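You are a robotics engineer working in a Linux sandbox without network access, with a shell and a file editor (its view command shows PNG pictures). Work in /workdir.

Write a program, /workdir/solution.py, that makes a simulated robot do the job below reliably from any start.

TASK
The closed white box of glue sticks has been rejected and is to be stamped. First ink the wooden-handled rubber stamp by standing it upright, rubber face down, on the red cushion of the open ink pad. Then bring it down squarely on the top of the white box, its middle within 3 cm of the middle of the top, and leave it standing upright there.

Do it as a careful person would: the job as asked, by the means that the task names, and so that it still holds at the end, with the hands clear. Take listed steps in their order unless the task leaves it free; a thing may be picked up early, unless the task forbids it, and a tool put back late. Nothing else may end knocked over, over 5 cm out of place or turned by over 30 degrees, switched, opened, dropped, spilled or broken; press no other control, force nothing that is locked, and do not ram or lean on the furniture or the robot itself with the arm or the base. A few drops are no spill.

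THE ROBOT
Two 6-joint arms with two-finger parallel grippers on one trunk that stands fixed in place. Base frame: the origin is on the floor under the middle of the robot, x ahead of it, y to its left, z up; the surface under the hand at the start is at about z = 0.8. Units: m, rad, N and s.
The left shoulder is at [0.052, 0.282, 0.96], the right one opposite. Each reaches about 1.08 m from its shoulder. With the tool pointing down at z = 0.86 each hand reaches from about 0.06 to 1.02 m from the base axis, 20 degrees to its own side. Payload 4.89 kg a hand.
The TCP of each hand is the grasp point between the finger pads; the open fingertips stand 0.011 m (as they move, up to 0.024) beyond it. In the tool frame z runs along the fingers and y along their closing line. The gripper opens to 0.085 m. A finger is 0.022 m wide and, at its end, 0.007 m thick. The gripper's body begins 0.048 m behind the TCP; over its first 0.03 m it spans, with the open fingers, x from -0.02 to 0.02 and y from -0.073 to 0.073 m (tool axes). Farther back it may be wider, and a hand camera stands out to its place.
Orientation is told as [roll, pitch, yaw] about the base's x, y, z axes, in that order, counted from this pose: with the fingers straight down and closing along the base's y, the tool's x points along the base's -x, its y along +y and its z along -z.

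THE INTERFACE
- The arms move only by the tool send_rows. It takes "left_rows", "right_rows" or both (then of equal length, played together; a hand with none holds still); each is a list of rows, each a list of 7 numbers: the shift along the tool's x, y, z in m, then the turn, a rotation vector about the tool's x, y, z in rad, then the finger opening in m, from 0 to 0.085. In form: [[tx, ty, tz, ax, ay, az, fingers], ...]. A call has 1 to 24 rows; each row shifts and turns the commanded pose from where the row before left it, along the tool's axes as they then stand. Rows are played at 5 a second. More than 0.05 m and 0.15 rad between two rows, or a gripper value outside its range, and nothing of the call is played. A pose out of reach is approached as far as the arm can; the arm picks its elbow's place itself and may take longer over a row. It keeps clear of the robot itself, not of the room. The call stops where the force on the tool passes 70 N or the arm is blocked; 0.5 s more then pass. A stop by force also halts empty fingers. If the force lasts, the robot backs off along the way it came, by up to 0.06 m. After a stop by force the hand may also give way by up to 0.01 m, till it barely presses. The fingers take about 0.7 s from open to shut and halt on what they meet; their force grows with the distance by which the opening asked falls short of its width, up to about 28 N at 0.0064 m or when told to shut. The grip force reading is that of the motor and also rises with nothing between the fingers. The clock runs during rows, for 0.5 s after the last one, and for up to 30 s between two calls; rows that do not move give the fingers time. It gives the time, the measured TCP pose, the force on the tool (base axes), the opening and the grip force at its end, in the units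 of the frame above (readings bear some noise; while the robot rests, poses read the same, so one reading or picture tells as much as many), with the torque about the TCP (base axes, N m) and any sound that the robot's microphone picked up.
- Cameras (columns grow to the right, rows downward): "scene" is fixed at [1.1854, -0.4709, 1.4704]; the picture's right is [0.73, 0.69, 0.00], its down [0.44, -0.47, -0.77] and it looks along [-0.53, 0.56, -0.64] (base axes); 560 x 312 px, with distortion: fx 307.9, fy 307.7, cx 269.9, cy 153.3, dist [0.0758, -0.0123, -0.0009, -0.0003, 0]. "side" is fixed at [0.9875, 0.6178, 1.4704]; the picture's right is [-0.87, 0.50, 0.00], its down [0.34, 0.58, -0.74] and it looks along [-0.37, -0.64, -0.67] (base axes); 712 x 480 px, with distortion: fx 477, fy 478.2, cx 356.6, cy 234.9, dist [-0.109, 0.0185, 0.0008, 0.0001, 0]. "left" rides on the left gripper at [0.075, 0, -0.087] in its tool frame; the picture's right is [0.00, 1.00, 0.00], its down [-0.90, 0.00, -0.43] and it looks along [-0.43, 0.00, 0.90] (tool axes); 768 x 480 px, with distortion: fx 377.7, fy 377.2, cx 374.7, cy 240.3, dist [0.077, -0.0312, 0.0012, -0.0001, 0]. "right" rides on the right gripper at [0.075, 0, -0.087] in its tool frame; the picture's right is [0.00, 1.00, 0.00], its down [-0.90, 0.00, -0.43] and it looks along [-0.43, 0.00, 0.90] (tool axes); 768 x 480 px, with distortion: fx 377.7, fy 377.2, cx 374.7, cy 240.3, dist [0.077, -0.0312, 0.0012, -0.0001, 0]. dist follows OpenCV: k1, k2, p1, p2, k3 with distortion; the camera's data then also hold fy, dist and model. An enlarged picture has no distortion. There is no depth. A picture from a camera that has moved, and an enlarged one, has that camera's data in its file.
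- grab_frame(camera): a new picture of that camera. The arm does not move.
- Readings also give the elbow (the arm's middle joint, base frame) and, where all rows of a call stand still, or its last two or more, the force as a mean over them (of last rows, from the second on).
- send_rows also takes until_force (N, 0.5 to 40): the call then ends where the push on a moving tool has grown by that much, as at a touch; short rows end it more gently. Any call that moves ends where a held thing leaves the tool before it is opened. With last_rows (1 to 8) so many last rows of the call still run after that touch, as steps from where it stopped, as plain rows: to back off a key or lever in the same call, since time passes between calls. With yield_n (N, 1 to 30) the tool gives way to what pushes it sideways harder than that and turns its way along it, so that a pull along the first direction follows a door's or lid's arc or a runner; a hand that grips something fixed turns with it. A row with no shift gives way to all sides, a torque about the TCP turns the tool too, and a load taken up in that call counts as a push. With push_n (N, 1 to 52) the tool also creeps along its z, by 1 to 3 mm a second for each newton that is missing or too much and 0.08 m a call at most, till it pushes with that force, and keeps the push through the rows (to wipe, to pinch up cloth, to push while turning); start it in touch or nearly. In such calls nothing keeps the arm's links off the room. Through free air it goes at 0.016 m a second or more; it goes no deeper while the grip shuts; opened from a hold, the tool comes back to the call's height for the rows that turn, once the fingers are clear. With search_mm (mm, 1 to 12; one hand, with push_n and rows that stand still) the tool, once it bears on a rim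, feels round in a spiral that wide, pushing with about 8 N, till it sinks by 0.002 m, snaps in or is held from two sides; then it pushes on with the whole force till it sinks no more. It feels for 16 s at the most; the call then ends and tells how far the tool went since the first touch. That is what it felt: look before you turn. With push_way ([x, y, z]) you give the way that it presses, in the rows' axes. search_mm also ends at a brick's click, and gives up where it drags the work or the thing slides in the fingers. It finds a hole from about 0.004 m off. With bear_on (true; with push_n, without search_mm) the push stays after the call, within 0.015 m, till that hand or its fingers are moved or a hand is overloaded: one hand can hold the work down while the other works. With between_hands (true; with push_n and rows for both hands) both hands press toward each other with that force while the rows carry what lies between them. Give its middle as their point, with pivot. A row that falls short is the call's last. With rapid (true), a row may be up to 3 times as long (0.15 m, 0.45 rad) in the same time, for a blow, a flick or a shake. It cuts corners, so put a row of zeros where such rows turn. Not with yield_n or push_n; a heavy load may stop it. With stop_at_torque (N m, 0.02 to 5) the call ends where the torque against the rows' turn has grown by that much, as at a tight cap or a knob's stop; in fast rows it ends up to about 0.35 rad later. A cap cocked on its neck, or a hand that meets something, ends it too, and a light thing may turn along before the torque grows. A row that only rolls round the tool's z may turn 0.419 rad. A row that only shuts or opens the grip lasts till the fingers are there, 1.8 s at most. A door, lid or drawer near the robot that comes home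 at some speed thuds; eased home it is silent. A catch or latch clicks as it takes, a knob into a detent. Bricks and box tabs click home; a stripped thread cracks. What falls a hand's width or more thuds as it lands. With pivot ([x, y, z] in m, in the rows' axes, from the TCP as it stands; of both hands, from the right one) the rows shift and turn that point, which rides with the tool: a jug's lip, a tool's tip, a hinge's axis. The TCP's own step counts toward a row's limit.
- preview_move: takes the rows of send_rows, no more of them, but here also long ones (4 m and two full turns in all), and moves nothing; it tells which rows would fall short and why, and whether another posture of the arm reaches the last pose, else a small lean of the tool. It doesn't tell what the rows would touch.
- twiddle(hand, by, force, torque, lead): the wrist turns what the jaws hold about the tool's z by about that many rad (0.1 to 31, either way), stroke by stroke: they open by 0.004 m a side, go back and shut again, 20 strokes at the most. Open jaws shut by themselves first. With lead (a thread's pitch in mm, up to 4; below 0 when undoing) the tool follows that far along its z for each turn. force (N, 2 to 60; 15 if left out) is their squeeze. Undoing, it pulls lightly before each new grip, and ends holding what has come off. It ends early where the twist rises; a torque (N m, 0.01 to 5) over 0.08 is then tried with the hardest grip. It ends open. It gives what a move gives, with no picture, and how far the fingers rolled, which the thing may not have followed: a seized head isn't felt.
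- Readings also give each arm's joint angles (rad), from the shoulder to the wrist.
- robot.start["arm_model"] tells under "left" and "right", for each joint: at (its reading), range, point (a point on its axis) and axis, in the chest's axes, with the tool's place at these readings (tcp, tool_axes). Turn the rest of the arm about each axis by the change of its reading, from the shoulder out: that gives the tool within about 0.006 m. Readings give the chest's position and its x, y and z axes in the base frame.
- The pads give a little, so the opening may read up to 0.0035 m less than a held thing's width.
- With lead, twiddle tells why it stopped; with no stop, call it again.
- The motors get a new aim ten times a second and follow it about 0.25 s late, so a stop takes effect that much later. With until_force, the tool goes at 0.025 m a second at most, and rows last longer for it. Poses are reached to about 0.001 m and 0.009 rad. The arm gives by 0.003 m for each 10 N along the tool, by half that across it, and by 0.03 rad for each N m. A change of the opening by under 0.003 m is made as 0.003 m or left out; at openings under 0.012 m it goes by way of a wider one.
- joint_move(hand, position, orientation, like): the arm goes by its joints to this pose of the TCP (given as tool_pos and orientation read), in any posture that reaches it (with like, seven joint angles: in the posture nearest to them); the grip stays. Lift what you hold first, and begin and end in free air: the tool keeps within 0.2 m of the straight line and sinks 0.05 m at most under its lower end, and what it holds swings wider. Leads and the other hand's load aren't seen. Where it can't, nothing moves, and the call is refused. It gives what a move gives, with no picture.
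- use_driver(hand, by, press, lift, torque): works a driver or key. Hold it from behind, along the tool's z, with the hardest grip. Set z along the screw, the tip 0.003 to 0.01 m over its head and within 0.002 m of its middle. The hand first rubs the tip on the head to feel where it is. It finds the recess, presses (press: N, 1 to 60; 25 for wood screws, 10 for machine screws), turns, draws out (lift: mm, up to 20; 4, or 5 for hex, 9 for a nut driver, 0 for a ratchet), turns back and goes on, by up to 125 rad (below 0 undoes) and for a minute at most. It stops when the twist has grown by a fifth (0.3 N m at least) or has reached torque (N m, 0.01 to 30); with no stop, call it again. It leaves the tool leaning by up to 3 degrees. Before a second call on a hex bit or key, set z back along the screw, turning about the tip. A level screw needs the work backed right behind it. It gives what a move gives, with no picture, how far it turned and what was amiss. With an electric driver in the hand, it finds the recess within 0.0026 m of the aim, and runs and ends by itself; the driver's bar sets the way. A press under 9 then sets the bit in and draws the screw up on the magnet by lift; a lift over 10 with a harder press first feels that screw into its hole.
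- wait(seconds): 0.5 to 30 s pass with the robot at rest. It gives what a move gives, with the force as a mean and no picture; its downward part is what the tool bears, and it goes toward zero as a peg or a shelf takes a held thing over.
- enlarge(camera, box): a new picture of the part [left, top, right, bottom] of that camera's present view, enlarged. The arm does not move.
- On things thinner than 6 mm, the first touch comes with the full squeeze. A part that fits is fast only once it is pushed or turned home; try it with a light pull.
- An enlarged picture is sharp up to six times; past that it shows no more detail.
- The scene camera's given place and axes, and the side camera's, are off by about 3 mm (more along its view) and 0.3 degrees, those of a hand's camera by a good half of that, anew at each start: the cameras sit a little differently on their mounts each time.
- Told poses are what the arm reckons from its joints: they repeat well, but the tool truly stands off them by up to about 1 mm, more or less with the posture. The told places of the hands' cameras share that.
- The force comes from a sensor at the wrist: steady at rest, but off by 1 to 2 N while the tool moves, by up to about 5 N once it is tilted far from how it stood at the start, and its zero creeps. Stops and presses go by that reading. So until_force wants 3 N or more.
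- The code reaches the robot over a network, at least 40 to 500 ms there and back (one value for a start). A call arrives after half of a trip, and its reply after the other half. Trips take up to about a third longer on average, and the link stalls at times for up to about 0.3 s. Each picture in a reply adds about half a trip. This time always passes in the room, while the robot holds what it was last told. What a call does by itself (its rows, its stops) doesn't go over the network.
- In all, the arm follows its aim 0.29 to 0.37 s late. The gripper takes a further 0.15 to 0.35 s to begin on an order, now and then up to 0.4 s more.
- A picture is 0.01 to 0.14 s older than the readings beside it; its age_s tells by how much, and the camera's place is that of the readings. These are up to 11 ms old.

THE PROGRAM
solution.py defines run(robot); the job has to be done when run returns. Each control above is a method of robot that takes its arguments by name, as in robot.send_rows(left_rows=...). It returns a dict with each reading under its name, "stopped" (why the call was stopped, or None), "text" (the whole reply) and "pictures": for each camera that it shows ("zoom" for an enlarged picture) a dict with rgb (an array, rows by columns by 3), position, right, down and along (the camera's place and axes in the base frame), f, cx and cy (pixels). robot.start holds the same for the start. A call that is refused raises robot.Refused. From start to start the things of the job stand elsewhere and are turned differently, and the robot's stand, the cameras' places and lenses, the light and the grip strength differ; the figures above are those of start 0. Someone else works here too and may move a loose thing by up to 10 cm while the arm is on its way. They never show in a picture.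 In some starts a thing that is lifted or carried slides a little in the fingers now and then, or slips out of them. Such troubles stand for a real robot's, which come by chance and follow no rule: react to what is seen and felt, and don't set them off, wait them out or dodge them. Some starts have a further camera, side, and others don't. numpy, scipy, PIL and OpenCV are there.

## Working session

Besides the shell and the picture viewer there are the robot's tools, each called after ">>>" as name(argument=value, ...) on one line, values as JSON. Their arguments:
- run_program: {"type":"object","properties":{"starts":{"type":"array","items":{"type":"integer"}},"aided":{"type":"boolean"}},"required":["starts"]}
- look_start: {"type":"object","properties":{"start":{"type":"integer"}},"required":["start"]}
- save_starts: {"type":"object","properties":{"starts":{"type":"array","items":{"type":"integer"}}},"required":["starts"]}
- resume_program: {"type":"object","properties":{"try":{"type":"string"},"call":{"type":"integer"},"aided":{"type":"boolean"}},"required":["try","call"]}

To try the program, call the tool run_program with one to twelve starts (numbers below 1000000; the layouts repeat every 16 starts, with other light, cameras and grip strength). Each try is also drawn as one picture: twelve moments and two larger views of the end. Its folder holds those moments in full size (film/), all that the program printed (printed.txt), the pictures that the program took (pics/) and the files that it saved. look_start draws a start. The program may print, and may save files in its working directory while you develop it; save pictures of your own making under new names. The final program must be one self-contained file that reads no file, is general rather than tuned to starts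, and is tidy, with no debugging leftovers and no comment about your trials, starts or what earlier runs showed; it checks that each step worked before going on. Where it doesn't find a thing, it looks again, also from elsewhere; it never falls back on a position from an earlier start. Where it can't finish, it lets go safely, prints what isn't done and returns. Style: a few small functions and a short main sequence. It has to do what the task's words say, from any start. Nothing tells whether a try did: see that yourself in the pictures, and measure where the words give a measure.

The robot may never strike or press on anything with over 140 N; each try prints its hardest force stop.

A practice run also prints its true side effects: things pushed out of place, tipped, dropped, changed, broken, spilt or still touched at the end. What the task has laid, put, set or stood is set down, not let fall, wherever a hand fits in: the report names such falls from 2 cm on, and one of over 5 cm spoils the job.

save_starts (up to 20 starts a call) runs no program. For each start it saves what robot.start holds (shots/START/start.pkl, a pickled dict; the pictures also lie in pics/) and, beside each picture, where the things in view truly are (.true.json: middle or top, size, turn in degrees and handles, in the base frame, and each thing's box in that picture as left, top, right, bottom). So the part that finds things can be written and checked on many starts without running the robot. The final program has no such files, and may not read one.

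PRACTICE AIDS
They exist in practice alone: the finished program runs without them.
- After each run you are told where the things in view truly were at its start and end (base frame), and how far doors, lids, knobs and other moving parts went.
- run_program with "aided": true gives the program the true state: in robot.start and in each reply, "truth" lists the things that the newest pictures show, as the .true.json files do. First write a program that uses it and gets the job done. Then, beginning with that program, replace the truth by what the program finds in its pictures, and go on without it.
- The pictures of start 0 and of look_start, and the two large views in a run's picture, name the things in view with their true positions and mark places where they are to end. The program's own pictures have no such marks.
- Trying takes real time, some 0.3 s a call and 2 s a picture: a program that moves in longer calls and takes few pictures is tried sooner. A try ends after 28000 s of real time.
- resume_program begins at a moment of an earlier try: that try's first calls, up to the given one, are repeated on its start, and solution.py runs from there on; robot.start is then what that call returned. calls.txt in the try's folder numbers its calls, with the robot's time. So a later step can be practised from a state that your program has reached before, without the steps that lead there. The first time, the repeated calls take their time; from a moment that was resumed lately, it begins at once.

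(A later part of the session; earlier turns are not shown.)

```bash
cd /workdir && cat hooks.py drop.py; cat sm2.sh; awk 'length>100' core.py | wc -l; python -m pyflakes core.py 2>&1 | head
```

```text
# ================= development hooks
import pickle as _pk, time as _tm
_LOG=[]; _R={}
_F=[]; _print=print
def print(*a):
    _F.append(" ".join(map(str,a)))
    if str(a[0]).startswith(("Done","Not done")): _print(*a)
def _truth(r):
    th=r.get('truth'); T={}
    for t in th or []:
        if t['name']=='rubber stamp': T['stamp']=t
        if t['name']=='despatch pad': T['pad']=t
        if t['name']=='inner box' and t['centre'][1]>-0.33: T['box']=t
    return T
def _fmt(p):
    if p is None: return 'None'
    return '(%.4f %.4f %.4f yaw %.1f tilt %.1f)'%(*p[:3,3],np.degrees(np.arctan2(p[1,0],p[0,0])),np.degrees(tilt(p)))
def _err(name,p):
    t=_R.get('T',{}).get(name)
    if t is None or p is None: return ''
    mid={'stamp':0.039,'pad':0,'box':-0.03}[name]
    e=(p@frame(z=mid))[:3,3]-(t.get('centre') or t['top'])
    dy=(np.degrees(np.arctan2(p[1,0],p[0,0]))-t['yaw']+90)%180-90
    return 'ERR %s mm yaw %.1f truetilt %s'%(np.round(e*1000,1),dy,t.get('tilt'))
class _Rob:
    def __init__(s,r): s.r=r; s.start=r.start; s.Refused=r.Refused; s.n=0; _R['T']=_truth(r.start)
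    def grab_frame(s,**k):
        r=s.r.grab_frame(**k); s.n+=1; _R['T'].update(_truth(r))
        b=_R['bench']
        _LOG.append(dict(call=s.n,cam=k['camera'],pic=r['pictures'][k['camera']],truth=dict(_R['T']),group=_R['g'],read={a.name:{q:v for q,v in a.reading.items() if q not in('pictures','text')} for a in b.arms},opening={a.name:a.opening for a in b.arms},poses=dict(b.poses)))
        return r
    def send_rows(s,**k):
        r=s.r.send_rows(**k); s.n+=1; _R['T'].update(_truth(r))
        h='left' if 'left_rows' in k else 'right'
        print('  #%d t=%.1f %s n=%d %s pos %s ori %s F %s w %.4f el %.2f j6 %.2f %s'%(s.n,r['t'],h[0],len(k[h+'_rows']),{a:b for a,b in k.items() if a in('until_force','push_n')} or '',r[h+'_tool_pos'],r[h+'_orientation'],r[h+'_force'],r[h+'_width'],r[h+'_joint angles'][3],r[h+'_joint angles'][6],(r['stopped'] or '')[:110]))
        extra=[l for l in r['text'].split('\n') if not l.startswith(('t:','left','right','chest','stopped'))]
        if extra: print('     TEXT',extra)
        return r
    def __getattr__(s,n): return getattr(s.r,n)
def _wrap():
    g=globals()
    v0=Bench.views
    def views(self,c): _R['bench']=self; _R['g']=_R.get('g',0)+1; return v0(self,c)
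    Bench.views=views
    l0=locate
    def loc(thing,views,*a,**k):
        t=_tm.process_time(); p=l0(thing,views,*a,**k); name=[n for n in THINGS if THINGS[n] is thing][0]
        print('   g%d %-5s %s m=%.2f %.1fs %s'%(_R['g'],name,_fmt(p),match(thing,views,p) if p is not None else 0,_tm.process_time()-t,_err(name,p))); return p
    g['locate']=loc
    h0=check_grasp
    def hg(arm,views):
        old=arm.grasp; _LOG[-1]['grasp']=old; _LOG[-1]['hand']=arm.name; h0(arm,views); q=arm.pose@inv(old); p=arm.pose@inv(arm.grasp); big=unlike(p,q)>0.006
        print('   g%d HELD%s %s m=%.2f (%.2f) %s'%(_R['g'],'*' if big else ' ',_fmt(p),match(THINGS['stamp'],views,p),match(THINGS['stamp'],views,q),_err('stamp',p)),('| prior '+_err('stamp',q)) if big else '')
    g['check_grasp']=hg
    p0=g['_plan0']=plan
    def pl(bench,goal):
        t=_tm.process_time(); leg,st,end=p0(bench,goal); a=bench.poses['stamp']@leg.grasp; b=leg.spot@leg.grasp; _R['goal']=goal
        print('PLAN',goal,'stage',3-len(st),leg.arm.name,'hold',leg.point,'%.3f'%leg.width,'cost %.2f'%leg.cost,'pick',leg.arm.coordinates(a).round(3),'put',leg.arm.coordinates(b).round(3),'slack',leg.arm.posture(np.array([a,b]))[0].round(3),'room',bench.room(*leg.arm.spheres(np.array([a,b]),leg.opening)).round(3),'%.1fs'%(_tm.process_time()-t)); return leg,st,end
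    g['plan']=pl
    for n in ('take','put','touch','press','stands_on'):
        def mk(n,f):
            def w(*a,**k):
                r=f(*a,**k); print('STEP',n,r); return r
            return w
        g[n]=mk(n,g[n])
_wrap()
_run=run
def run(robot):
    try: _run(_Rob(robot))
    finally: _pk.dump(_LOG,open("log.pkl","wb")); open("dev.txt","w").write("\n".join(_F)+"\n")

# ================= practice only: let the stamp fall once on the way, to exercise the recovery
_t0=Bench.travel
def _travel(self,arm,goal):
    if 'rng' not in _R:
        _R['rng']=np.random.default_rng(int(self.robot.start['pictures']['scene']['rgb'].sum())); _R['when']=_R['rng'].choice(['pad','box'],p=[.35,.65])
    if arm.holding and _R.get('goal')==_R['when'] and not _R.get('dropped'):
        _R['dropped']=True; rng=_R['rng']; f=rng.uniform(0.1,1.0)
        a,b=arm.coordinates(arm.pose),arm.coordinates(goal); c=a+f*(b-a); c[2]=max(a[2]+0.04,b[2])+0.01; c[3]+=rng.uniform(-.45,.45); c[4]+=rng.uniform(-.3,.1)
        _t0(self,arm,frame(*c)); arm.grip(0.05); arm.grip(SHUT); print('DROPPED at',c.round(3)); return False
    return _t0(self,arm,goal)
Bench.travel=_travel
#!/bin/bash
for r in "$@"; do echo "== $r"; grep 'PLAN\|False\|HELD\*\|left the tool\|stamp None\|DROPPED\|SHIFTED\|one:\|blocked\|70 N' $r/dev.txt | cut -c1-${W:-200}; done
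21
python3.13: No module named pyflakes
```

```bash
cd /workdir && cp core.py core_v12.py && cat core.py hooks.py drop.py > solution.py
```

```text
(no output)
```

>>> run_program(starts=[3200,3201,3202,3203,3204,3205,3206,3207,3208,3209,3210,3211], aided=true)

```text
start 3200: the program ran to its end; ended at 123 s after 80 calls; force stops 0; side effects: none; picture: runs/013_start3200/film.png
truly, at the start (base frame, m): rubber stamp middle [0.934, 0.272, 0.839], turned -90.0 degrees; despatch pad top [0.881, 0.063, 0.814], turned 88.0 degrees; inner box middle [0.845, -0.161, 0.83], turned -43.0 degrees; glue stick middle [0.84, 0.375, 0.852], turned 66.0 degrees; glue stick middle [0.832, 0.43, 0.852], turned 66.0 degrees; glue stick middle [0.794, 0.54, 0.852], turned 75.0 degrees; glue stick middle [0.849, 0.485, 0.852], turned 27.0 degrees; inner box middle [0.82, -0.45, 0.83], turned -91.0 degrees; glue stick middle [0.808, 0.595, 0.852], turned 75.0 degrees
truly, at the end (base frame, m): rubber stamp middle [0.845, -0.159, 0.899], turned -131.0 degrees; despatch pad top [0.881, 0.063, 0.814], turned 88.0 degrees; inner box middle [0.845, -0.161, 0.83], turned -43.0 degrees; glue stick middle [0.84, 0.375, 0.852], turned 66.0 degrees; glue stick middle [0.832, 0.43, 0.852], turned 66.0 degrees; glue stick middle [0.794, 0.54, 0.852], turned 75.0 degrees; glue stick middle [0.849, 0.485, 0.852], turned 27.0 degrees; inner box middle [0.82, -0.45, 0.83], turned -91.0 degrees
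truly, parts that move: boxing table second drawer slides from 0 (shut) to 330 (open) mm: -0 at the start, -0 to -0 on the way, -0 at the end
Done: the stamp is inked and stands on the white box.

start 3201: the program ran to its end; ended at 115 s after 80 calls; force stops 0; side effects: none; picture: runs/013_start3201/film.png
truly, at the start (base frame, m): rubber stamp middle [0.744, 0.169, 0.839], turned -90.0 degrees; despatch pad top [0.78, -0.009, 0.814], turned 126.0 degrees; inner box middle [0.955, -0.083, 0.83], turned 16.0 degrees; glue stick middle [0.84, 0.325, 0.852], turned 66.0 degrees; glue stick middle [0.832, 0.38, 0.852], turned 66.0 degrees; ink pad middle [0.751, -0.03, 0.808], turned 126.0 degrees; inner box middle [0.82, -0.5, 0.83], turned -91.0 degrees; glue stick middle [0.794, 0.49, 0.852], turned 75.0 degrees; glue stick middle [0.849, 0.435, 0.852], turned 27.0 degrees; glue stick middle [0.808, 0.545, 0.852], turned 75.0 degrees
truly, at the end (base frame, m): rubber stamp middle [0.95, -0.085, 0.899], turned -75.0 degrees; despatch pad top [0.78, -0.009, 0.814], turned 126.0 degrees; inner box middle [0.955, -0.083, 0.83], turned 16.0 degrees; glue stick middle [0.794, 0.49, 0.852], turned 75.0 degrees; glue stick middle [0.832, 0.38, 0.852], turned 66.0 degrees; glue stick middle [0.84, 0.325, 0.852], turned 66.0 degrees; glue stick middle [0.849, 0.435, 0.852], turned 27.0 degrees; glue stick middle [0.808, 0.545, 0.852], turned 75.0 degrees; inner box middle [0.82, -0.5, 0.83], turned -91.0 degrees
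truly, parts that move: boxing table second drawer slides from 0 (shut) to 330 (open) mm: -0 at the start, -0 to -0 on the way, -0 at the end
Done: the stamp is inked and stands on the white box.

start 3202: the program ran to its end; ended at 235 s after 141 calls; force stops 0; side effects: none; picture: runs/013_start3202/film.png
truly, at the start (base frame, m): rubber stamp middle [0.792, 0.22, 0.839], turned -90.0 degrees; despatch pad top [0.946, 0.062, 0.814], turned -158.0 degrees; inner box middle [0.959, -0.158, 0.83], turned -6.0 degrees; inner box middle [0.77, -0.45, 0.83], turned -91.0 degrees; glue stick middle [0.79, 0.375, 0.852], turned 66.0 degrees; glue stick middle [0.782, 0.43, 0.852], turned 66.0 degrees; glue stick middle [0.799, 0.485, 0.852], turned 27.0 degrees; glue stick middle [0.744, 0.54, 0.852], turned 75.0 degrees
truly, at the end (base frame, m): rubber stamp middle [0.955, -0.158, 0.899], turned -6.0 degrees; despatch pad top [0.946, 0.062, 0.814], turned -158.0 degrees; inner box middle [0.959, -0.158, 0.83], turned -6.0 degrees; glue stick middle [0.79, 0.375, 0.852], turned 66.0 degrees; glue stick middle [0.782, 0.43, 0.852], turned 66.0 degrees; glue stick middle [0.799, 0.485, 0.852], turned 27.0 degrees; glue stick middle [0.744, 0.54, 0.852], turned 75.0 degrees; inner box middle [0.77, -0.45, 0.83], turned -91.0 degrees; glue stick middle [0.758, 0.595, 0.852], turned 75.0 degrees
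truly, parts that move: boxing table second drawer slides from 0 (shut) to 330 (open) mm: -0 at the start, -0 to -0 on the way, -0 at the end
Done: the stamp is inked and stands on the white box.

start 3203: the program ran to its end; ended at 233 s after 139 calls; force stops 0; side effects: none; picture: runs/013_start3203/film.png
truly, at the start (base frame, m): rubber stamp middle [0.904, 0.096, 0.839], turned -90.0 degrees; despatch pad top [0.74, 0.05, 0.814], turned 146.0 degrees; inner box middle [0.913, -0.061, 0.83], turned 145.0 degrees; inner box middle [0.82, -0.45, 0.83], turned -91.0 degrees; ink pad middle [0.72, 0.02, 0.808], turned 146.0 degrees; glue stick middle [0.84, 0.375, 0.852], turned 66.0 degrees
truly, at the end (base frame, m): rubber stamp middle [0.91, -0.061, 0.899], turned -35.0 degrees; despatch pad top [0.74, 0.05, 0.814], turned 146.0 degrees; inner box middle [0.913, -0.061, 0.83], turned 145.0 degrees; glue stick middle [0.832, 0.43, 0.852], turned 66.0 degrees; glue stick middle [0.84, 0.375, 0.852], turned 66.0 degrees; glue stick middle [0.794, 0.54, 0.852], turned 75.0 degrees; glue stick middle [0.849, 0.485, 0.852], turned 27.0 degrees; inner box middle [0.82, -0.45, 0.83], turned -91.0 degrees
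truly, parts that move: boxing table second drawer slides from 0 (shut) to 330 (open) mm: -0 at the start, -0 to -0 on the way, -0 at the end
Done: the stamp is inked and stands on the white box.

start 3204: the program ran to its end; ended at 138 s after 81 calls; force stops 0; side effects: none; picture: runs/013_start3204/film.png
truly, at the start (base frame, m): rubber stamp middle [1.05, 0.133, 0.839], turned -90.0 degrees; despatch pad top [0.888, 0.096, 0.814], turned -62.0 degrees; inner box middle [0.969, -0.173, 0.83], turned 150.0 degrees; glue stick middle [0.89, 0.375, 0.852], turned 66.0 degrees; glue stick middle [0.882, 0.43, 0.852], turned 66.0 degrees
truly, at the end (base frame, m): rubber stamp middle [0.965, -0.171, 0.899], turned -119.0 degrees; despatch pad top [0.888, 0.096, 0.814], turned -62.0 degrees; inner box middle [0.969, -0.173, 0.83], turned 150.0 degrees; glue stick middle [0.882, 0.43, 0.852], turned 66.0 degrees; glue stick middle [0.89, 0.375, 0.852], turned 66.0 degrees; glue stick middle [0.844, 0.54, 0.852], turned 75.0 degrees; inner box middle [0.87, -0.45, 0.83], turned -91.0 degrees
truly, parts that move: boxing table second drawer slides from 0 (shut) to 330 (open) mm: -0 at the start, -0 to -0 on the way, -0 at the end
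Done: the stamp is inked and stands on the white box.

start 3205: the program ran to its end; ended at 118 s after 66 calls; force stops 0; side effects: despatch stamp on the floor; despatch stamp was dropped, not set down; picture: runs/013_start3205/film.png
truly, at the start (base frame, m): rubber stamp middle [0.68, 0.107, 0.839], turned -90.0 degrees; despatch pad top [0.67, -0.101, 0.814], turned 10.0 degrees; inner box middle [0.832, -0.151, 0.83], turned 17.0 degrees; inner box middle [0.77, -0.45, 0.83], turned -91.0 degrees; inner box middle [0.77, -0.62, 0.83], turned -89.0 degrees; ink pad middle [0.663, -0.065, 0.808], turned 10.0 degrees; glue stick middle [0.79, 0.375, 0.852], turned 66.0 degrees; glue stick middle [0.782, 0.43, 0.852], turned 66.0 degrees
truly, at the end (base frame, m): despatch pad top [0.67, -0.101, 0.814], turned 10.0 degrees; inner box middle [0.832, -0.151, 0.83], turned 17.0 degrees; glue stick middle [0.782, 0.43, 0.852], turned 66.0 degrees; glue stick middle [0.79, 0.375, 0.852], turned 66.0 degrees; glue stick middle [0.799, 0.485, 0.852], turned 27.0 degrees; glue stick middle [0.744, 0.54, 0.852], turned 75.0 degrees; inner box middle [0.77, -0.45, 0.83], turned -91.0 degrees; glue stick middle [0.758, 0.595, 0.852], turned 75.0 degrees; inner box middle [0.77, -0.62, 0.83], turned -89.0 degrees; glue stick middle [0.774, 0.65, 0.852], turned 30.0 degrees
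truly, parts that move: boxing table second drawer slides from 0 (shut) to 330 (open) mm: -0 at the start, -0 to -0 on the way, -0 at the end
Not done: stamping the box (cannot see the stamp).

start 3206: the program ran to its end; ended at 153 s after 80 calls; force stops 0; side effects: none; picture: runs/013_start3206/film.png
truly, at the start (base frame, m): rubber stamp middle [1.026, 0.164, 0.839], turned -90.0 degrees; despatch pad top [0.873, 0.07, 0.814], turned -131.0 degrees; inner box middle [0.951, -0.172, 0.83], turned -157.0 degrees; glue stick middle [0.84, 0.325, 0.852], turned 66.0 degrees; glue stick middle [0.832, 0.38, 0.852], turned 66.0 degrees; glue stick middle [0.794, 0.49, 0.852], turned 75.0 degrees; glue stick middle [0.848, 0.435, 0.852], turned 27.0 degrees; glue stick middle [0.808, 0.545, 0.852], turned 75.0 degrees
truly, at the end (base frame, m): rubber stamp middle [0.951, -0.173, 0.899], turned -158.0 degrees; despatch pad top [0.87, 0.066, 0.814], turned -132.0 degrees; inner box middle [0.951, -0.172, 0.83], turned -157.0 degrees; glue stick middle [0.832, 0.38, 0.852], turned 66.0 degrees; glue stick middle [0.794, 0.49, 0.852], turned 75.0 degrees; glue stick middle [0.84, 0.325, 0.852], turned 66.0 degrees; glue stick middle [0.848, 0.435, 0.852], turned 27.0 degrees; glue stick middle [0.808, 0.545, 0.852], turned 75.0 degrees; inner box middle [0.82, -0.5, 0.83], turned -91.0 degrees
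truly, parts that move: boxing table second drawer slides from 0 (shut) to 330 (open) mm: -0 at the start, -0 to -0 on the way, -0 at the end
Done: the stamp is inked and stands on the white box.

start 3207: the program ran to its end; ended at 111 s after 80 calls; force stops 0; side effects: none; picture: runs/013_start3207/film.png
truly, at the start (base frame, m): rubber stamp middle [0.761, 0.13, 0.839], turned -90.0 degrees; despatch pad top [0.829, -0.013, 0.814], turned 72.0 degrees; inner box middle [0.993, -0.112, 0.83], turned 3.0 degrees; ink pad middle [0.795, -0.002, 0.808], turned 72.0 degrees; glue stick middle [0.84, 0.375, 0.852], turned 66.0 degrees; inner box middle [0.82, -0.45, 0.83], turned -91.0 degrees; glue stick middle [0.832, 0.43, 0.852], turned 66.0 degrees; glue stick middle [0.794, 0.54, 0.852], turned 75.0 degrees; glue stick middle [0.849, 0.485, 0.852], turned 27.0 degrees
truly, at the end (base frame, m): rubber stamp middle [0.993, -0.111, 0.899], turned -86.0 degrees; despatch pad top [0.83, -0.013, 0.814], turned 72.0 degrees; inner box middle [0.993, -0.112, 0.83], turned 4.0 degrees; glue stick middle [0.832, 0.43, 0.852], turned 66.0 degrees; glue stick middle [0.84, 0.375, 0.852], turned 66.0 degrees; glue stick middle [0.794, 0.54, 0.852], turned 75.0 degrees; glue stick middle [0.849, 0.485, 0.852], turned 27.0 degrees; inner box middle [0.82, -0.45, 0.83], turned -91.0 degrees; glue stick middle [0.808, 0.595, 0.852], turned 75.0 degrees
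truly, parts that move: boxing table second drawer slides from 0 (shut) to 330 (open) mm: -0 at the start, -0 to -0 on the way, -0 at the end
Done: the stamp is inked and stands on the white box.

start 3208: the program ran to its end; ended at 224 s after 125 calls; force stops 0; side effects: none; picture: runs/013_start3208/film.png
truly, at the start (base frame, m): rubber stamp middle [0.956, 0.242, 0.839], turned -90.0 degrees; despatch pad top [0.737, 0.126, 0.814], turned 41.0 degrees; inner box middle [1.002, -0.156, 0.83], turned 39.0 degrees; ink pad middle [0.713, 0.153, 0.808], turned 41.0 degrees
truly, at the end (base frame, m): rubber stamp middle [0.934, -0.229, 0.899], turned 39.0 degrees; despatch pad top [0.737, 0.126, 0.814], turned 41.0 degrees; inner box middle [0.936, -0.227, 0.83], turned 40.0 degrees; glue stick middle [0.832, 0.43, 0.852], turned 66.0 degrees; glue stick middle [0.84, 0.375, 0.852], turned 66.0 degrees; glue stick middle [0.794, 0.54, 0.852], turned 75.0 degrees; glue stick middle [0.848, 0.485, 0.852], turned 27.0 degrees; inner box middle [0.82, -0.45, 0.83], turned -91.0 degrees
truly, parts that move: boxing table second drawer slides from 0 (shut) to 330 (open) mm: -0 at the start, -0 to -0 on the way, -0 at the end
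Done: the stamp is inked and stands on the white box.

start 3209: the program ran to its end; ended at 151 s after 80 calls; force stops 0; side effects: none; picture: runs/013_start3209/film.png
truly, at the start (base frame, m): rubber stamp middle [1.028, 0.173, 0.839], turned -90.0 degrees; despatch pad top [0.816, 0.137, 0.814], turned -94.0 degrees; inner box middle [0.921, -0.124, 0.83], turned 170.0 degrees
truly, at the end (base frame, m): rubber stamp middle [0.921, -0.126, 0.899], turned -100.0 degrees; despatch pad top [0.816, 0.137, 0.814], turned -94.0 degrees; inner box middle [0.921, -0.124, 0.83], turned 170.0 degrees; glue stick middle [0.89, 0.425, 0.852], turned 66.0 degrees; glue stick middle [0.882, 0.48, 0.852], turned 66.0 degrees; inner box middle [0.87, -0.4, 0.83], turned -91.0 degrees
truly, parts that move: boxing table second drawer slides from 0 (shut) to 330 (open) mm: -0 at the start, -0 to -0 on the way, -0 at the end
Done: the stamp is inked and stands on the white box.

start 3210: the program ran to its end; ended at 128 s after 80 calls; force stops 0; side effects: none; picture: runs/013_start3210/film.png
truly, at the start (base frame, m): rubber stamp middle [1.088, 0.215, 0.839], turned -90.0 degrees; despatch pad top [0.956, 0.022, 0.814], turned -65.0 degrees; inner box middle [0.987, -0.141, 0.83], turned -160.0 degrees; glue stick middle [0.89, 0.375, 0.852], turned 66.0 degrees; glue stick middle [0.882, 0.43, 0.852], turned 66.0 degrees; glue stick middle [0.844, 0.54, 0.852], turned 75.0 degrees; glue stick middle [0.898, 0.485, 0.852], turned 27.0 degrees
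truly, at the end (base frame, m): rubber stamp middle [0.983, -0.14, 0.899], turned -67.0 degrees; despatch pad top [0.956, 0.022, 0.814], turned -65.0 degrees; inner box middle [0.987, -0.141, 0.83], turned -160.0 degrees; glue stick middle [0.882, 0.43, 0.852], turned 66.0 degrees; glue stick middle [0.89, 0.375, 0.852], turned 66.0 degrees; glue stick middle [0.844, 0.54, 0.852], turned 75.0 degrees; inner box middle [0.87, -0.45, 0.83], turned -91.0 degrees
truly, parts that move: boxing table second drawer slides from 0 (shut) to 330 (open) mm: -0 at the start, -0 to -0 on the way, -0 at the end
Done: the stamp is inked and stands on the white box.

start 3211: the program ran to its end; ended at 143 s after 85 calls; force stops 0; side effects: none; picture: runs/013_start3211/film.png
truly, at the start (base frame, m): rubber stamp middle [0.75, 0.296, 0.839], turned -90.0 degrees; despatch pad top [0.685, 0.116, 0.814], turned -27.0 degrees; inner box middle [0.929, -0.076, 0.83], turned -168.0 degrees; glue stick middle [0.782, 0.48, 0.852], turned 66.0 degrees; glue stick middle [0.79, 0.425, 0.852], turned 66.0 degrees; glue stick middle [0.799, 0.535, 0.852], turned 27.0 degrees; glue stick middle [0.744, 0.59, 0.852], turned 75.0 degrees; glue stick middle [0.758, 0.645, 0.852], turned 75.0 degrees; inner box middle [0.77, -0.4, 0.83], turned -91.0 degrees; glue stick middle [0.774, 0.7, 0.852], turned 30.0 degrees; ink pad middle [0.701, 0.148, 0.808], turned -27.0 degrees
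truly, at the end (base frame, m): rubber stamp middle [0.927, -0.078, 0.899], turned -78.0 degrees; despatch pad top [0.683, 0.117, 0.814], turned -28.0 degrees; inner box middle [0.929, -0.076, 0.83], turned -168.0 degrees; glue stick middle [0.79, 0.425, 0.852], turned 66.0 degrees; glue stick middle [0.782, 0.48, 0.852], turned 66.0 degrees; inner box middle [0.77, -0.4, 0.83], turned -91.0 degrees; glue stick middle [0.799, 0.535, 0.852], turned 27.0 degrees; glue stick middle [0.744, 0.59, 0.852], turned 75.0 degrees; inner box middle [0.77, -0.57, 0.83], turned -89.0 degrees
truly, parts that move: boxing table second drawer slides from 0 (shut) to 330 (open) mm: -0 at the start, -0 to -0 on the way, -0 at the end
Done: the stamp is inked and stands on the white box.
```

```bash
cd /workdir && W=190 ./sm2.sh runs/013_start3208 runs/013_start3205 runs/013_start3202 runs/013_start3203 runs/013_start3211 runs/013_start3206; grep -n 'box\|PLAN\|STEP' runs/013_start3208/dev.txt | cut -c1-170
```

```text
== runs/013_start3208
PLAN pad stage 0 left hold (0, 0, 0.061) 0.032 cost 0.20 pick [ 0.954  0.24   0.856  0.    -0.175  0.   ] put [ 0.734  0.124  0.87   0.    -0.175 -0.89 ] slack [0.045 0.214] room [0.041 0.04
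PLAN box stage 0 right hold (0, 0, 0.061) 0.031 cost 1.12 pick [ 0.732  0.122  0.87   0.    -0.436  0.524] put [ 1.001 -0.159  0.916  0.    -0.436  0.406] slack [0.151 0.032] room [0.041 0.0
DROPPED at [ 0.929 -0.083  0.956 -0.193 -0.467  0.486]
STEP put False
STEP put False
STEP put False
PLAN box stage 0 left hold (0, 0, 0.061) 0.032 cost 7.80 pick [ 0.962 -0.026  0.829  0.     0.524  2.305] put [ 0.977 -0.149  0.925 -0.    -1.053 -0.697] slack [0.022 0.008] room [0.014 0.05
STEP take False
PLAN box stage 0 left hold (0, 0, 0.061) 0.032 cost 6.46 pick [ 0.961 -0.025  0.829  0.    -0.524 -0.813] put [ 0.912 -0.217  0.925 -0.     1.048  2.172] slack [0.024 0.016] room [0.014 0.05
STEP put False
PLAN box stage 0 right hold (0, 0, 0.061) 0.032 cost 0.15 pick [ 0.848 -0.099  0.856  0.    -0.175  0.   ] put [ 0.934 -0.229  0.916  0.    -0.175  0.152] slack [0.104 0.053] room [0.041 0.0
Done: the stamp is inked and stands on the white box.
== runs/013_start3205
PLAN pad stage 0 left hold (0, 0, 0.061) 0.032 cost 0.12 pick [ 0.681  0.108  0.856  0.     0.    -0.262] put [ 0.669 -0.099  0.87   0.     0.    -1.679] slack [0.219 0.111] room [0.041 0.03
PLAN box stage 0 right hold (0, 0, 0.061) 0.032 cost 0.03 pick [ 0.669 -0.1    0.87   0.     0.     0.   ] put [ 0.833 -0.151  0.916  0.     0.     0.202] slack [0.222 0.082] room [0.041 0.0
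DROPPED at [ 0.716 -0.114  0.956  0.081 -0.082  0.02 ]
STEP put False
STEP put False
STEP put False
   g12 stamp None m=0.00 2.3s 
   g13 stamp None m=0.00 4.5s 
   g14 stamp None m=0.00 7.2s 
Not done: stamping the box (cannot see the stamp).
== runs/013_start3202
PLAN pad stage 0 left hold (0, 0, 0.061) 0.032 cost 0.60 pick [ 0.792  0.218  0.856 -0.    -0.349  0.785] put [ 0.943  0.061  0.87  -0.    -0.349 -0.362] slack [0.197 0.044] room [0.041 0.04
DROPPED at [ 0.926  0.079  0.91   0.105 -0.388 -0.228]
STEP put False
STEP put False
STEP put False
PLAN pad stage 2 left hold (0, 0, 0.01) 0.062 cost 3.93 pick [ 0.965  0.059  0.839  0.    -0.524 -1.119] put [ 0.747  0.006  0.836  0.    -0.524 -1.119] slack [0.031 0.217] room [0.01  0.021
   g9 HELD* (0.7464 0.0084 0.8563 yaw 25.8 tilt 99.9) m=0.90 (0.63) ERR [-0.1  0.8  0.6] mm yaw -0.2 truetilt 99 | prior ERR [-1.5  2.9  0.2] mm yaw 0.3 truetilt 99
PLAN pad stage 1 right hold (0, 0, 0.061) 0.032 cost 6.80 pick [ 0.771 -0.047  0.828  0.     0.785 -1.123] put [ 0.749 -0.066  0.867  0.    -0.791  0.519] slack [0.104 0.301] room [0.013 0.0
PLAN pad stage 0 left hold (0, 0, 0.061) 0.032 cost 0.64 pick [ 0.76  -0.06   0.856  0.    -0.349 -1.571] put [ 0.942  0.061  0.87  -0.    -0.349 -0.092] slack [0.114 0.041] room [0.041 0.04
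PLAN box stage 0 right hold (0, 0, 0.061) 0.032 cost 1.32 pick [ 0.942  0.061  0.87   0.    -0.524  0.524] put [ 0.958 -0.159  0.916  0.    -0.524 -0.002] slack [0.027 0.086] room [0.041 0.0
Done: the stamp is inked and stands on the white box.
== runs/013_start3203
PLAN pad stage 0 left hold (0, 0, 0.061) 0.032 cost 0.23 pick [ 0.905  0.096  0.856  0.    -0.175 -0.785] put [ 0.74   0.051  0.87  -0.    -0.175  0.12 ] slack [0.05  0.175] room [0.031 0.04
DROPPED at [ 0.874  0.088  0.911  0.163 -0.303 -0.611]
STEP put False
STEP put False
STEP put False
PLAN pad stage 2 left hold (0, 0, 0.061) 0.032 cost 3.30 pick [ 0.997  0.092  0.829 -0.    -0.524  0.233] put [ 0.781 -0.146  0.833  0.    -0.524 -0.291] slack [0.023 0.109] room [0.014 0.01
   g11 HELD* (0.7266 -0.1307 0.8141 yaw 74.7 tilt 90.3) m=0.92 (0.78) ERR [-0.8  1.  -2.1] mm yaw 0.7 truetilt 90 | prior ERR [-0.9  0.7 -3.7] mm yaw -0.2 truetilt 90
PLAN pad stage 2 right hold (0, 0, 0.061) 0.032 cost 1.83 pick [ 0.785 -0.145  0.83   0.     0.    -0.281] put [ 0.778 -0.159  0.833  0.     0.    -0.804] slack [0.144 0.155] room [0.015 0.0
   g18 HELD* (0.7358 -0.1150 0.8171 yaw 44.2 tilt 90.5) m=0.90 (0.85) ERR [2.  1.  0.8] mm yaw 1.2 truetilt 89 | prior ERR [ 1.9  0.7 -2.1] mm yaw 0.9 truetilt 89
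PLAN pad stage 0 right hold (0, 0, 0.061) 0.032 cost 4.66 pick [ 0.78  -0.159  0.828  0.     0.698 -0.799] put [ 0.733  0.041  0.88  -0.    -0.856  1.135] slack [0.066 0.246] room [0.014 0.0
   g23 HELD* (0.7366 0.0538 0.8445 yaw 160.1 tilt 0.4) m=0.94 (0.88) ERR [-0.2  3.7  1.5] mm yaw 3.1 truetilt 2 | prior ERR [1.1 1.9 0.8] mm yaw 0.7 truetilt 2
PLAN box stage 0 right hold (0, 0, 0.061) 0.032 cost 0.30 pick [ 0.737  0.05   0.87   0.    -0.262  0.524] put [ 0.912 -0.059  0.916  0.    -0.262  0.318] slack [0.153 0.044] room [0.027 0.0
   g30 HELD* (0.9080 -0.0577 0.8934 yaw 144.2 tilt 0.6) m=0.94 (0.86) ERR [0.6 1.1 3.4] mm yaw -0.8 truetilt 0 | prior ERR [4.6 0.2 0.2] mm yaw 0.4 truetilt 0
Done: the stamp is inked and stands on the white box.
== runs/013_start3211
PLAN pad stage 0 left hold (0, 0, 0.061) 0.032 cost 0.14 pick [ 0.75   0.297  0.856  0.     0.    -1.309] put [ 0.683  0.117  0.87   0.     0.    -0.177] slack [0.213 0.218] room [0.041 0.04
PLAN box stage 0 right hold (0, 0, 0.061) 0.032 cost 0.56 pick [ 0.683  0.118  0.87   0.    -0.349  1.047] put [ 0.929 -0.076  0.916  0.    -0.349  0.027] slack [0.17 0.05] room [0.041 0.041
DROPPED at [ 0.867 -0.028  0.956  0.147 -0.449  0.317]
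STEP put False
STEP put False
STEP put False
PLAN box stage 0 left hold (0, 0, 0.061) 0.032 cost 6.83 pick [0.734 0.056 0.829 0.    0.611 1.694] put [ 0.915 -0.079  0.926  0.    -0.957  0.181] slack [0.232 0.045] room [-0.     0.051] 0
   g16 HELD* (0.9302 -0.0791 0.8867 yaw 100.4 tilt 3.9) m=0.92 (0.79) ERR [ 3.9  1.5 -0.4] mm yaw -0.6 truetilt 4 | prior ERR [1.5 2.2 2.7] mm yaw 0.5 truetilt 4
Done: the stamp is inked and stands on the white box.
== runs/013_start3206
PLAN pad stage 0 left hold (0, 0, 0.061) 0.032 cost 1.23 pick [ 1.026  0.163  0.856 -0.    -0.524 -0.262] put [ 0.871  0.068  0.87   0.    -0.524 -0.974] slack [0.034 0.133] room [0.041 0.04
DROPPED at [ 0.95   0.116  0.91   0.201 -0.58  -0.619]
STEP put False
STEP put False
STEP put False
PLAN pad stage 0 left hold (0, 0, 0.061) 0.031 cost 0.36 pick [ 0.954  0.118  0.856  0.    -0.262 -0.262] put [ 0.868  0.065  0.87   0.    -0.262 -0.824] slack [0.037 0.09 ] room [0.029 0.04
PLAN box stage 0 right hold (0, 0, 0.061) 0.031 cost 0.31 pick [ 0.867  0.064  0.87   0.    -0.262  0.524] put [ 0.951 -0.172  0.916  0.    -0.262  0.131] slack [0.037 0.044] room [0.041 0.0
Done: the stamp is inked and stands on the white box.
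5:   g1 box   (1.0012 -0.1580 0.8600 yaw -140.9 tilt 0.0) m=0.92 0.4s ERR [-0.8 -2.   0. ] mm yaw 0.1 truetilt 0
6:PLAN pad stage 0 left hold (0, 0, 0.061) 0.032 cost 0.20 pick [ 0.954  0.24   0.856  0.    -0.175  0.   ] put [ 0.734  0.124  0.87   0.    -0.175 -0.89 ] slack [0.045 0
10:   g2 box   (1.0022 -0.1583 0.8600 yaw -140.9 tilt 0.0) m=0.97 0.0s ERR [ 0.2 -2.3  0. ] mm yaw 0.1 truetilt 0
14:   g3 box   (1.0019 -0.1585 0.8600 yaw -140.9 tilt 0.0) m=0.96 0.0s ERR [-0.1 -2.5  0. ] mm yaw 0.1 truetilt 0
18:   g4 box   (1.0022 -0.1579 0.8600 yaw -141.5 tilt 0.0) m=0.97 0.0s ERR [ 0.2 -1.9  0. ] mm yaw -0.5 truetilt 0
20:STEP take True
24:   g5 box   (1.0019 -0.1573 0.8600 yaw -141.1 tilt 0.0) m=0.96 0.0s ERR [-0.1 -1.3  0. ] mm yaw -0.1 truetilt 0
28:   g6 box   (1.0015 -0.1579 0.8600 yaw -141.0 tilt 0.0) m=0.97 0.0s ERR [-0.5 -1.9  0. ] mm yaw -0.0 truetilt 0
30:STEP touch True
33:   g7 box   (1.0022 -0.1581 0.8600 yaw -140.8 tilt 0.0) m=0.96 0.0s ERR [ 0.2 -2.1  0. ] mm yaw 0.2 truetilt 0
34:STEP put True
36:STEP press True
42:   g8 box   (1.0009 -0.1591 0.8600 yaw -141.1 tilt 0.0) m=0.92 0.0s ERR [-1.1 -3.1  0. ] mm yaw -0.1 truetilt 0
43:STEP stands_on True
44:PLAN box stage 0 right hold (0, 0, 0.061) 0.031 cost 1.12 pick [ 0.732  0.122  0.87   0.    -0.436  0.524] put [ 1.001 -0.159  0.916  0.    -0.436  0.406] slack [0.151
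48:   g9 box   (1.0027 -0.1603 0.8600 yaw -140.9 tilt 0.0) m=0.91 0.0s ERR [ 0.7 -4.3  0. ] mm yaw 0.1 truetilt 0
52:   g10 box   (1.0079 -0.1668 0.8600 yaw -140.6 tilt 0.0) m=0.93 0.0s ERR [  5.9 -10.8   0. ] mm yaw 0.4 truetilt 0
56:   g11 box   (1.0039 -0.1609 0.8600 yaw -139.5 tilt 0.0) m=0.93 0.0s ERR [ 1.9 -4.9  0. ] mm yaw 1.5 truetilt 0
58:STEP take True
64:STEP put False
65:STEP put False
66:STEP put False
72:   g12 box   (1.0011 -0.1587 0.8600 yaw -141.1 tilt 0.0) m=0.92 0.0s ERR [-0.9 -2.7  0. ] mm yaw -0.1 truetilt 0
73:PLAN box stage 0 left hold (0, 0, 0.061) 0.032 cost 7.80 pick [ 0.962 -0.026  0.829  0.     0.524  2.305] put [ 0.977 -0.149  0.925 -0.    -1.053 -0.697] slack [0.022 
79:   g13 box   (0.9454 -0.2191 0.8600 yaw -140.5 tilt 0.0) m=0.90 0.0s ERR [10.4  7.9  0. ] mm yaw -0.5 truetilt 0
80:STEP take False
88:   g14 box   (0.9337 -0.2289 0.8600 yaw -140.4 tilt 0.0) m=0.92 0.0s ERR [-1.3 -1.9  0. ] mm yaw -0.4 truetilt 0
89:PLAN box stage 0 left hold (0, 0, 0.061) 0.032 cost 6.46 pick [ 0.961 -0.025  0.829  0.    -0.524 -0.813] put [ 0.912 -0.217  0.925 -0.     1.048  2.172] slack [0.024 
93:   g15 box   (0.9359 -0.2280 0.8600 yaw -140.5 tilt 0.0) m=0.93 0.0s ERR [ 0.9 -1.   0. ] mm yaw -0.5 truetilt 0
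97:   g16 box   (0.9339 -0.2294 0.8600 yaw -140.5 tilt 0.0) m=0.89 0.0s ERR [-1.1 -2.4  0. ] mm yaw -0.5 truetilt 0
101:   g17 box   (0.9336 -0.2295 0.8600 yaw -140.3 tilt 0.0) m=0.89 0.0s ERR [-1.4 -2.5  0. ] mm yaw -0.3 truetilt 0
103:STEP take True
104:STEP put False
111:   g18 box   (0.9355 -0.2286 0.8600 yaw -139.5 tilt 0.0) m=0.95 0.0s ERR [ 0.5 -1.6  0. ] mm yaw 0.5 truetilt 0
115:   g19 box   (0.9353 -0.2285 0.8600 yaw -140.3 tilt 0.0) m=0.95 0.0s ERR [ 0.3 -1.5  0. ] mm yaw -0.3 truetilt 0
117:STEP touch True
120:   g20 box   (0.9361 -0.2293 0.8600 yaw -139.9 tilt 0.0) m=0.94 0.0s ERR [ 1.1 -2.3  0. ] mm yaw 0.1 truetilt 0
121:STEP put True
129:   g21 box   (0.9335 -0.2291 0.8600 yaw -140.4 tilt 0.0) m=0.92 0.0s ERR [-1.5 -2.1  0. ] mm yaw -0.4 truetilt 0
130:PLAN box stage 0 right hold (0, 0, 0.061) 0.032 cost 0.15 pick [ 0.848 -0.099  0.856  0.    -0.175  0.   ] put [ 0.934 -0.229  0.916  0.    -0.175  0.152] slack [0.10
134:   g22 box   (0.9364 -0.2322 0.8600 yaw -139.9 tilt 0.0) m=0.95 0.0s ERR [ 1.4 -5.2  0. ] mm yaw 0.1 truetilt 0
138:   g23 box   (0.9363 -0.2333 0.8600 yaw -140.2 tilt 0.0) m=0.93 0.0s ERR [ 1.3 -6.3  0. ] mm yaw -0.2 truetilt 0
142:   g24 box   (0.9378 -0.2358 0.8600 yaw -140.7 tilt 0.0) m=0.90 0.0s ERR [ 2.8 -8.8  0. ] mm yaw -0.7 truetilt 0
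144:STEP take True
148:   g25 box   (0.9328 -0.2275 0.8600 yaw -139.8 tilt 0.0) m=0.94 0.0s ERR [-2.2 -0.5  0. ] mm yaw 0.2 truetilt 0
152:   g26 box   (0.9331 -0.2275 0.8600 yaw -139.9 tilt 0.0) m=0.94 0.0s ERR [-1.9 -0.5  0. ] mm yaw 0.1 truetilt 0
154:STEP touch True
157:   g27 box   (0.9330 -0.2276 0.8600 yaw -139.9 tilt 0.0) m=0.94 0.1s ERR [-2.  -0.6  0. ] mm yaw 0.1 truetilt 0
158:STEP put True
160:STEP press True
166:   g28 box   (0.9335 -0.2291 0.8600 yaw -140.4 tilt 0.0) m=0.91 0.0s ERR [-2.5 -2.1  0. ] mm yaw -0.4 truetilt 0
167:STEP stands_on True
168:Done: the stamp is inked and stands on the white box.
```

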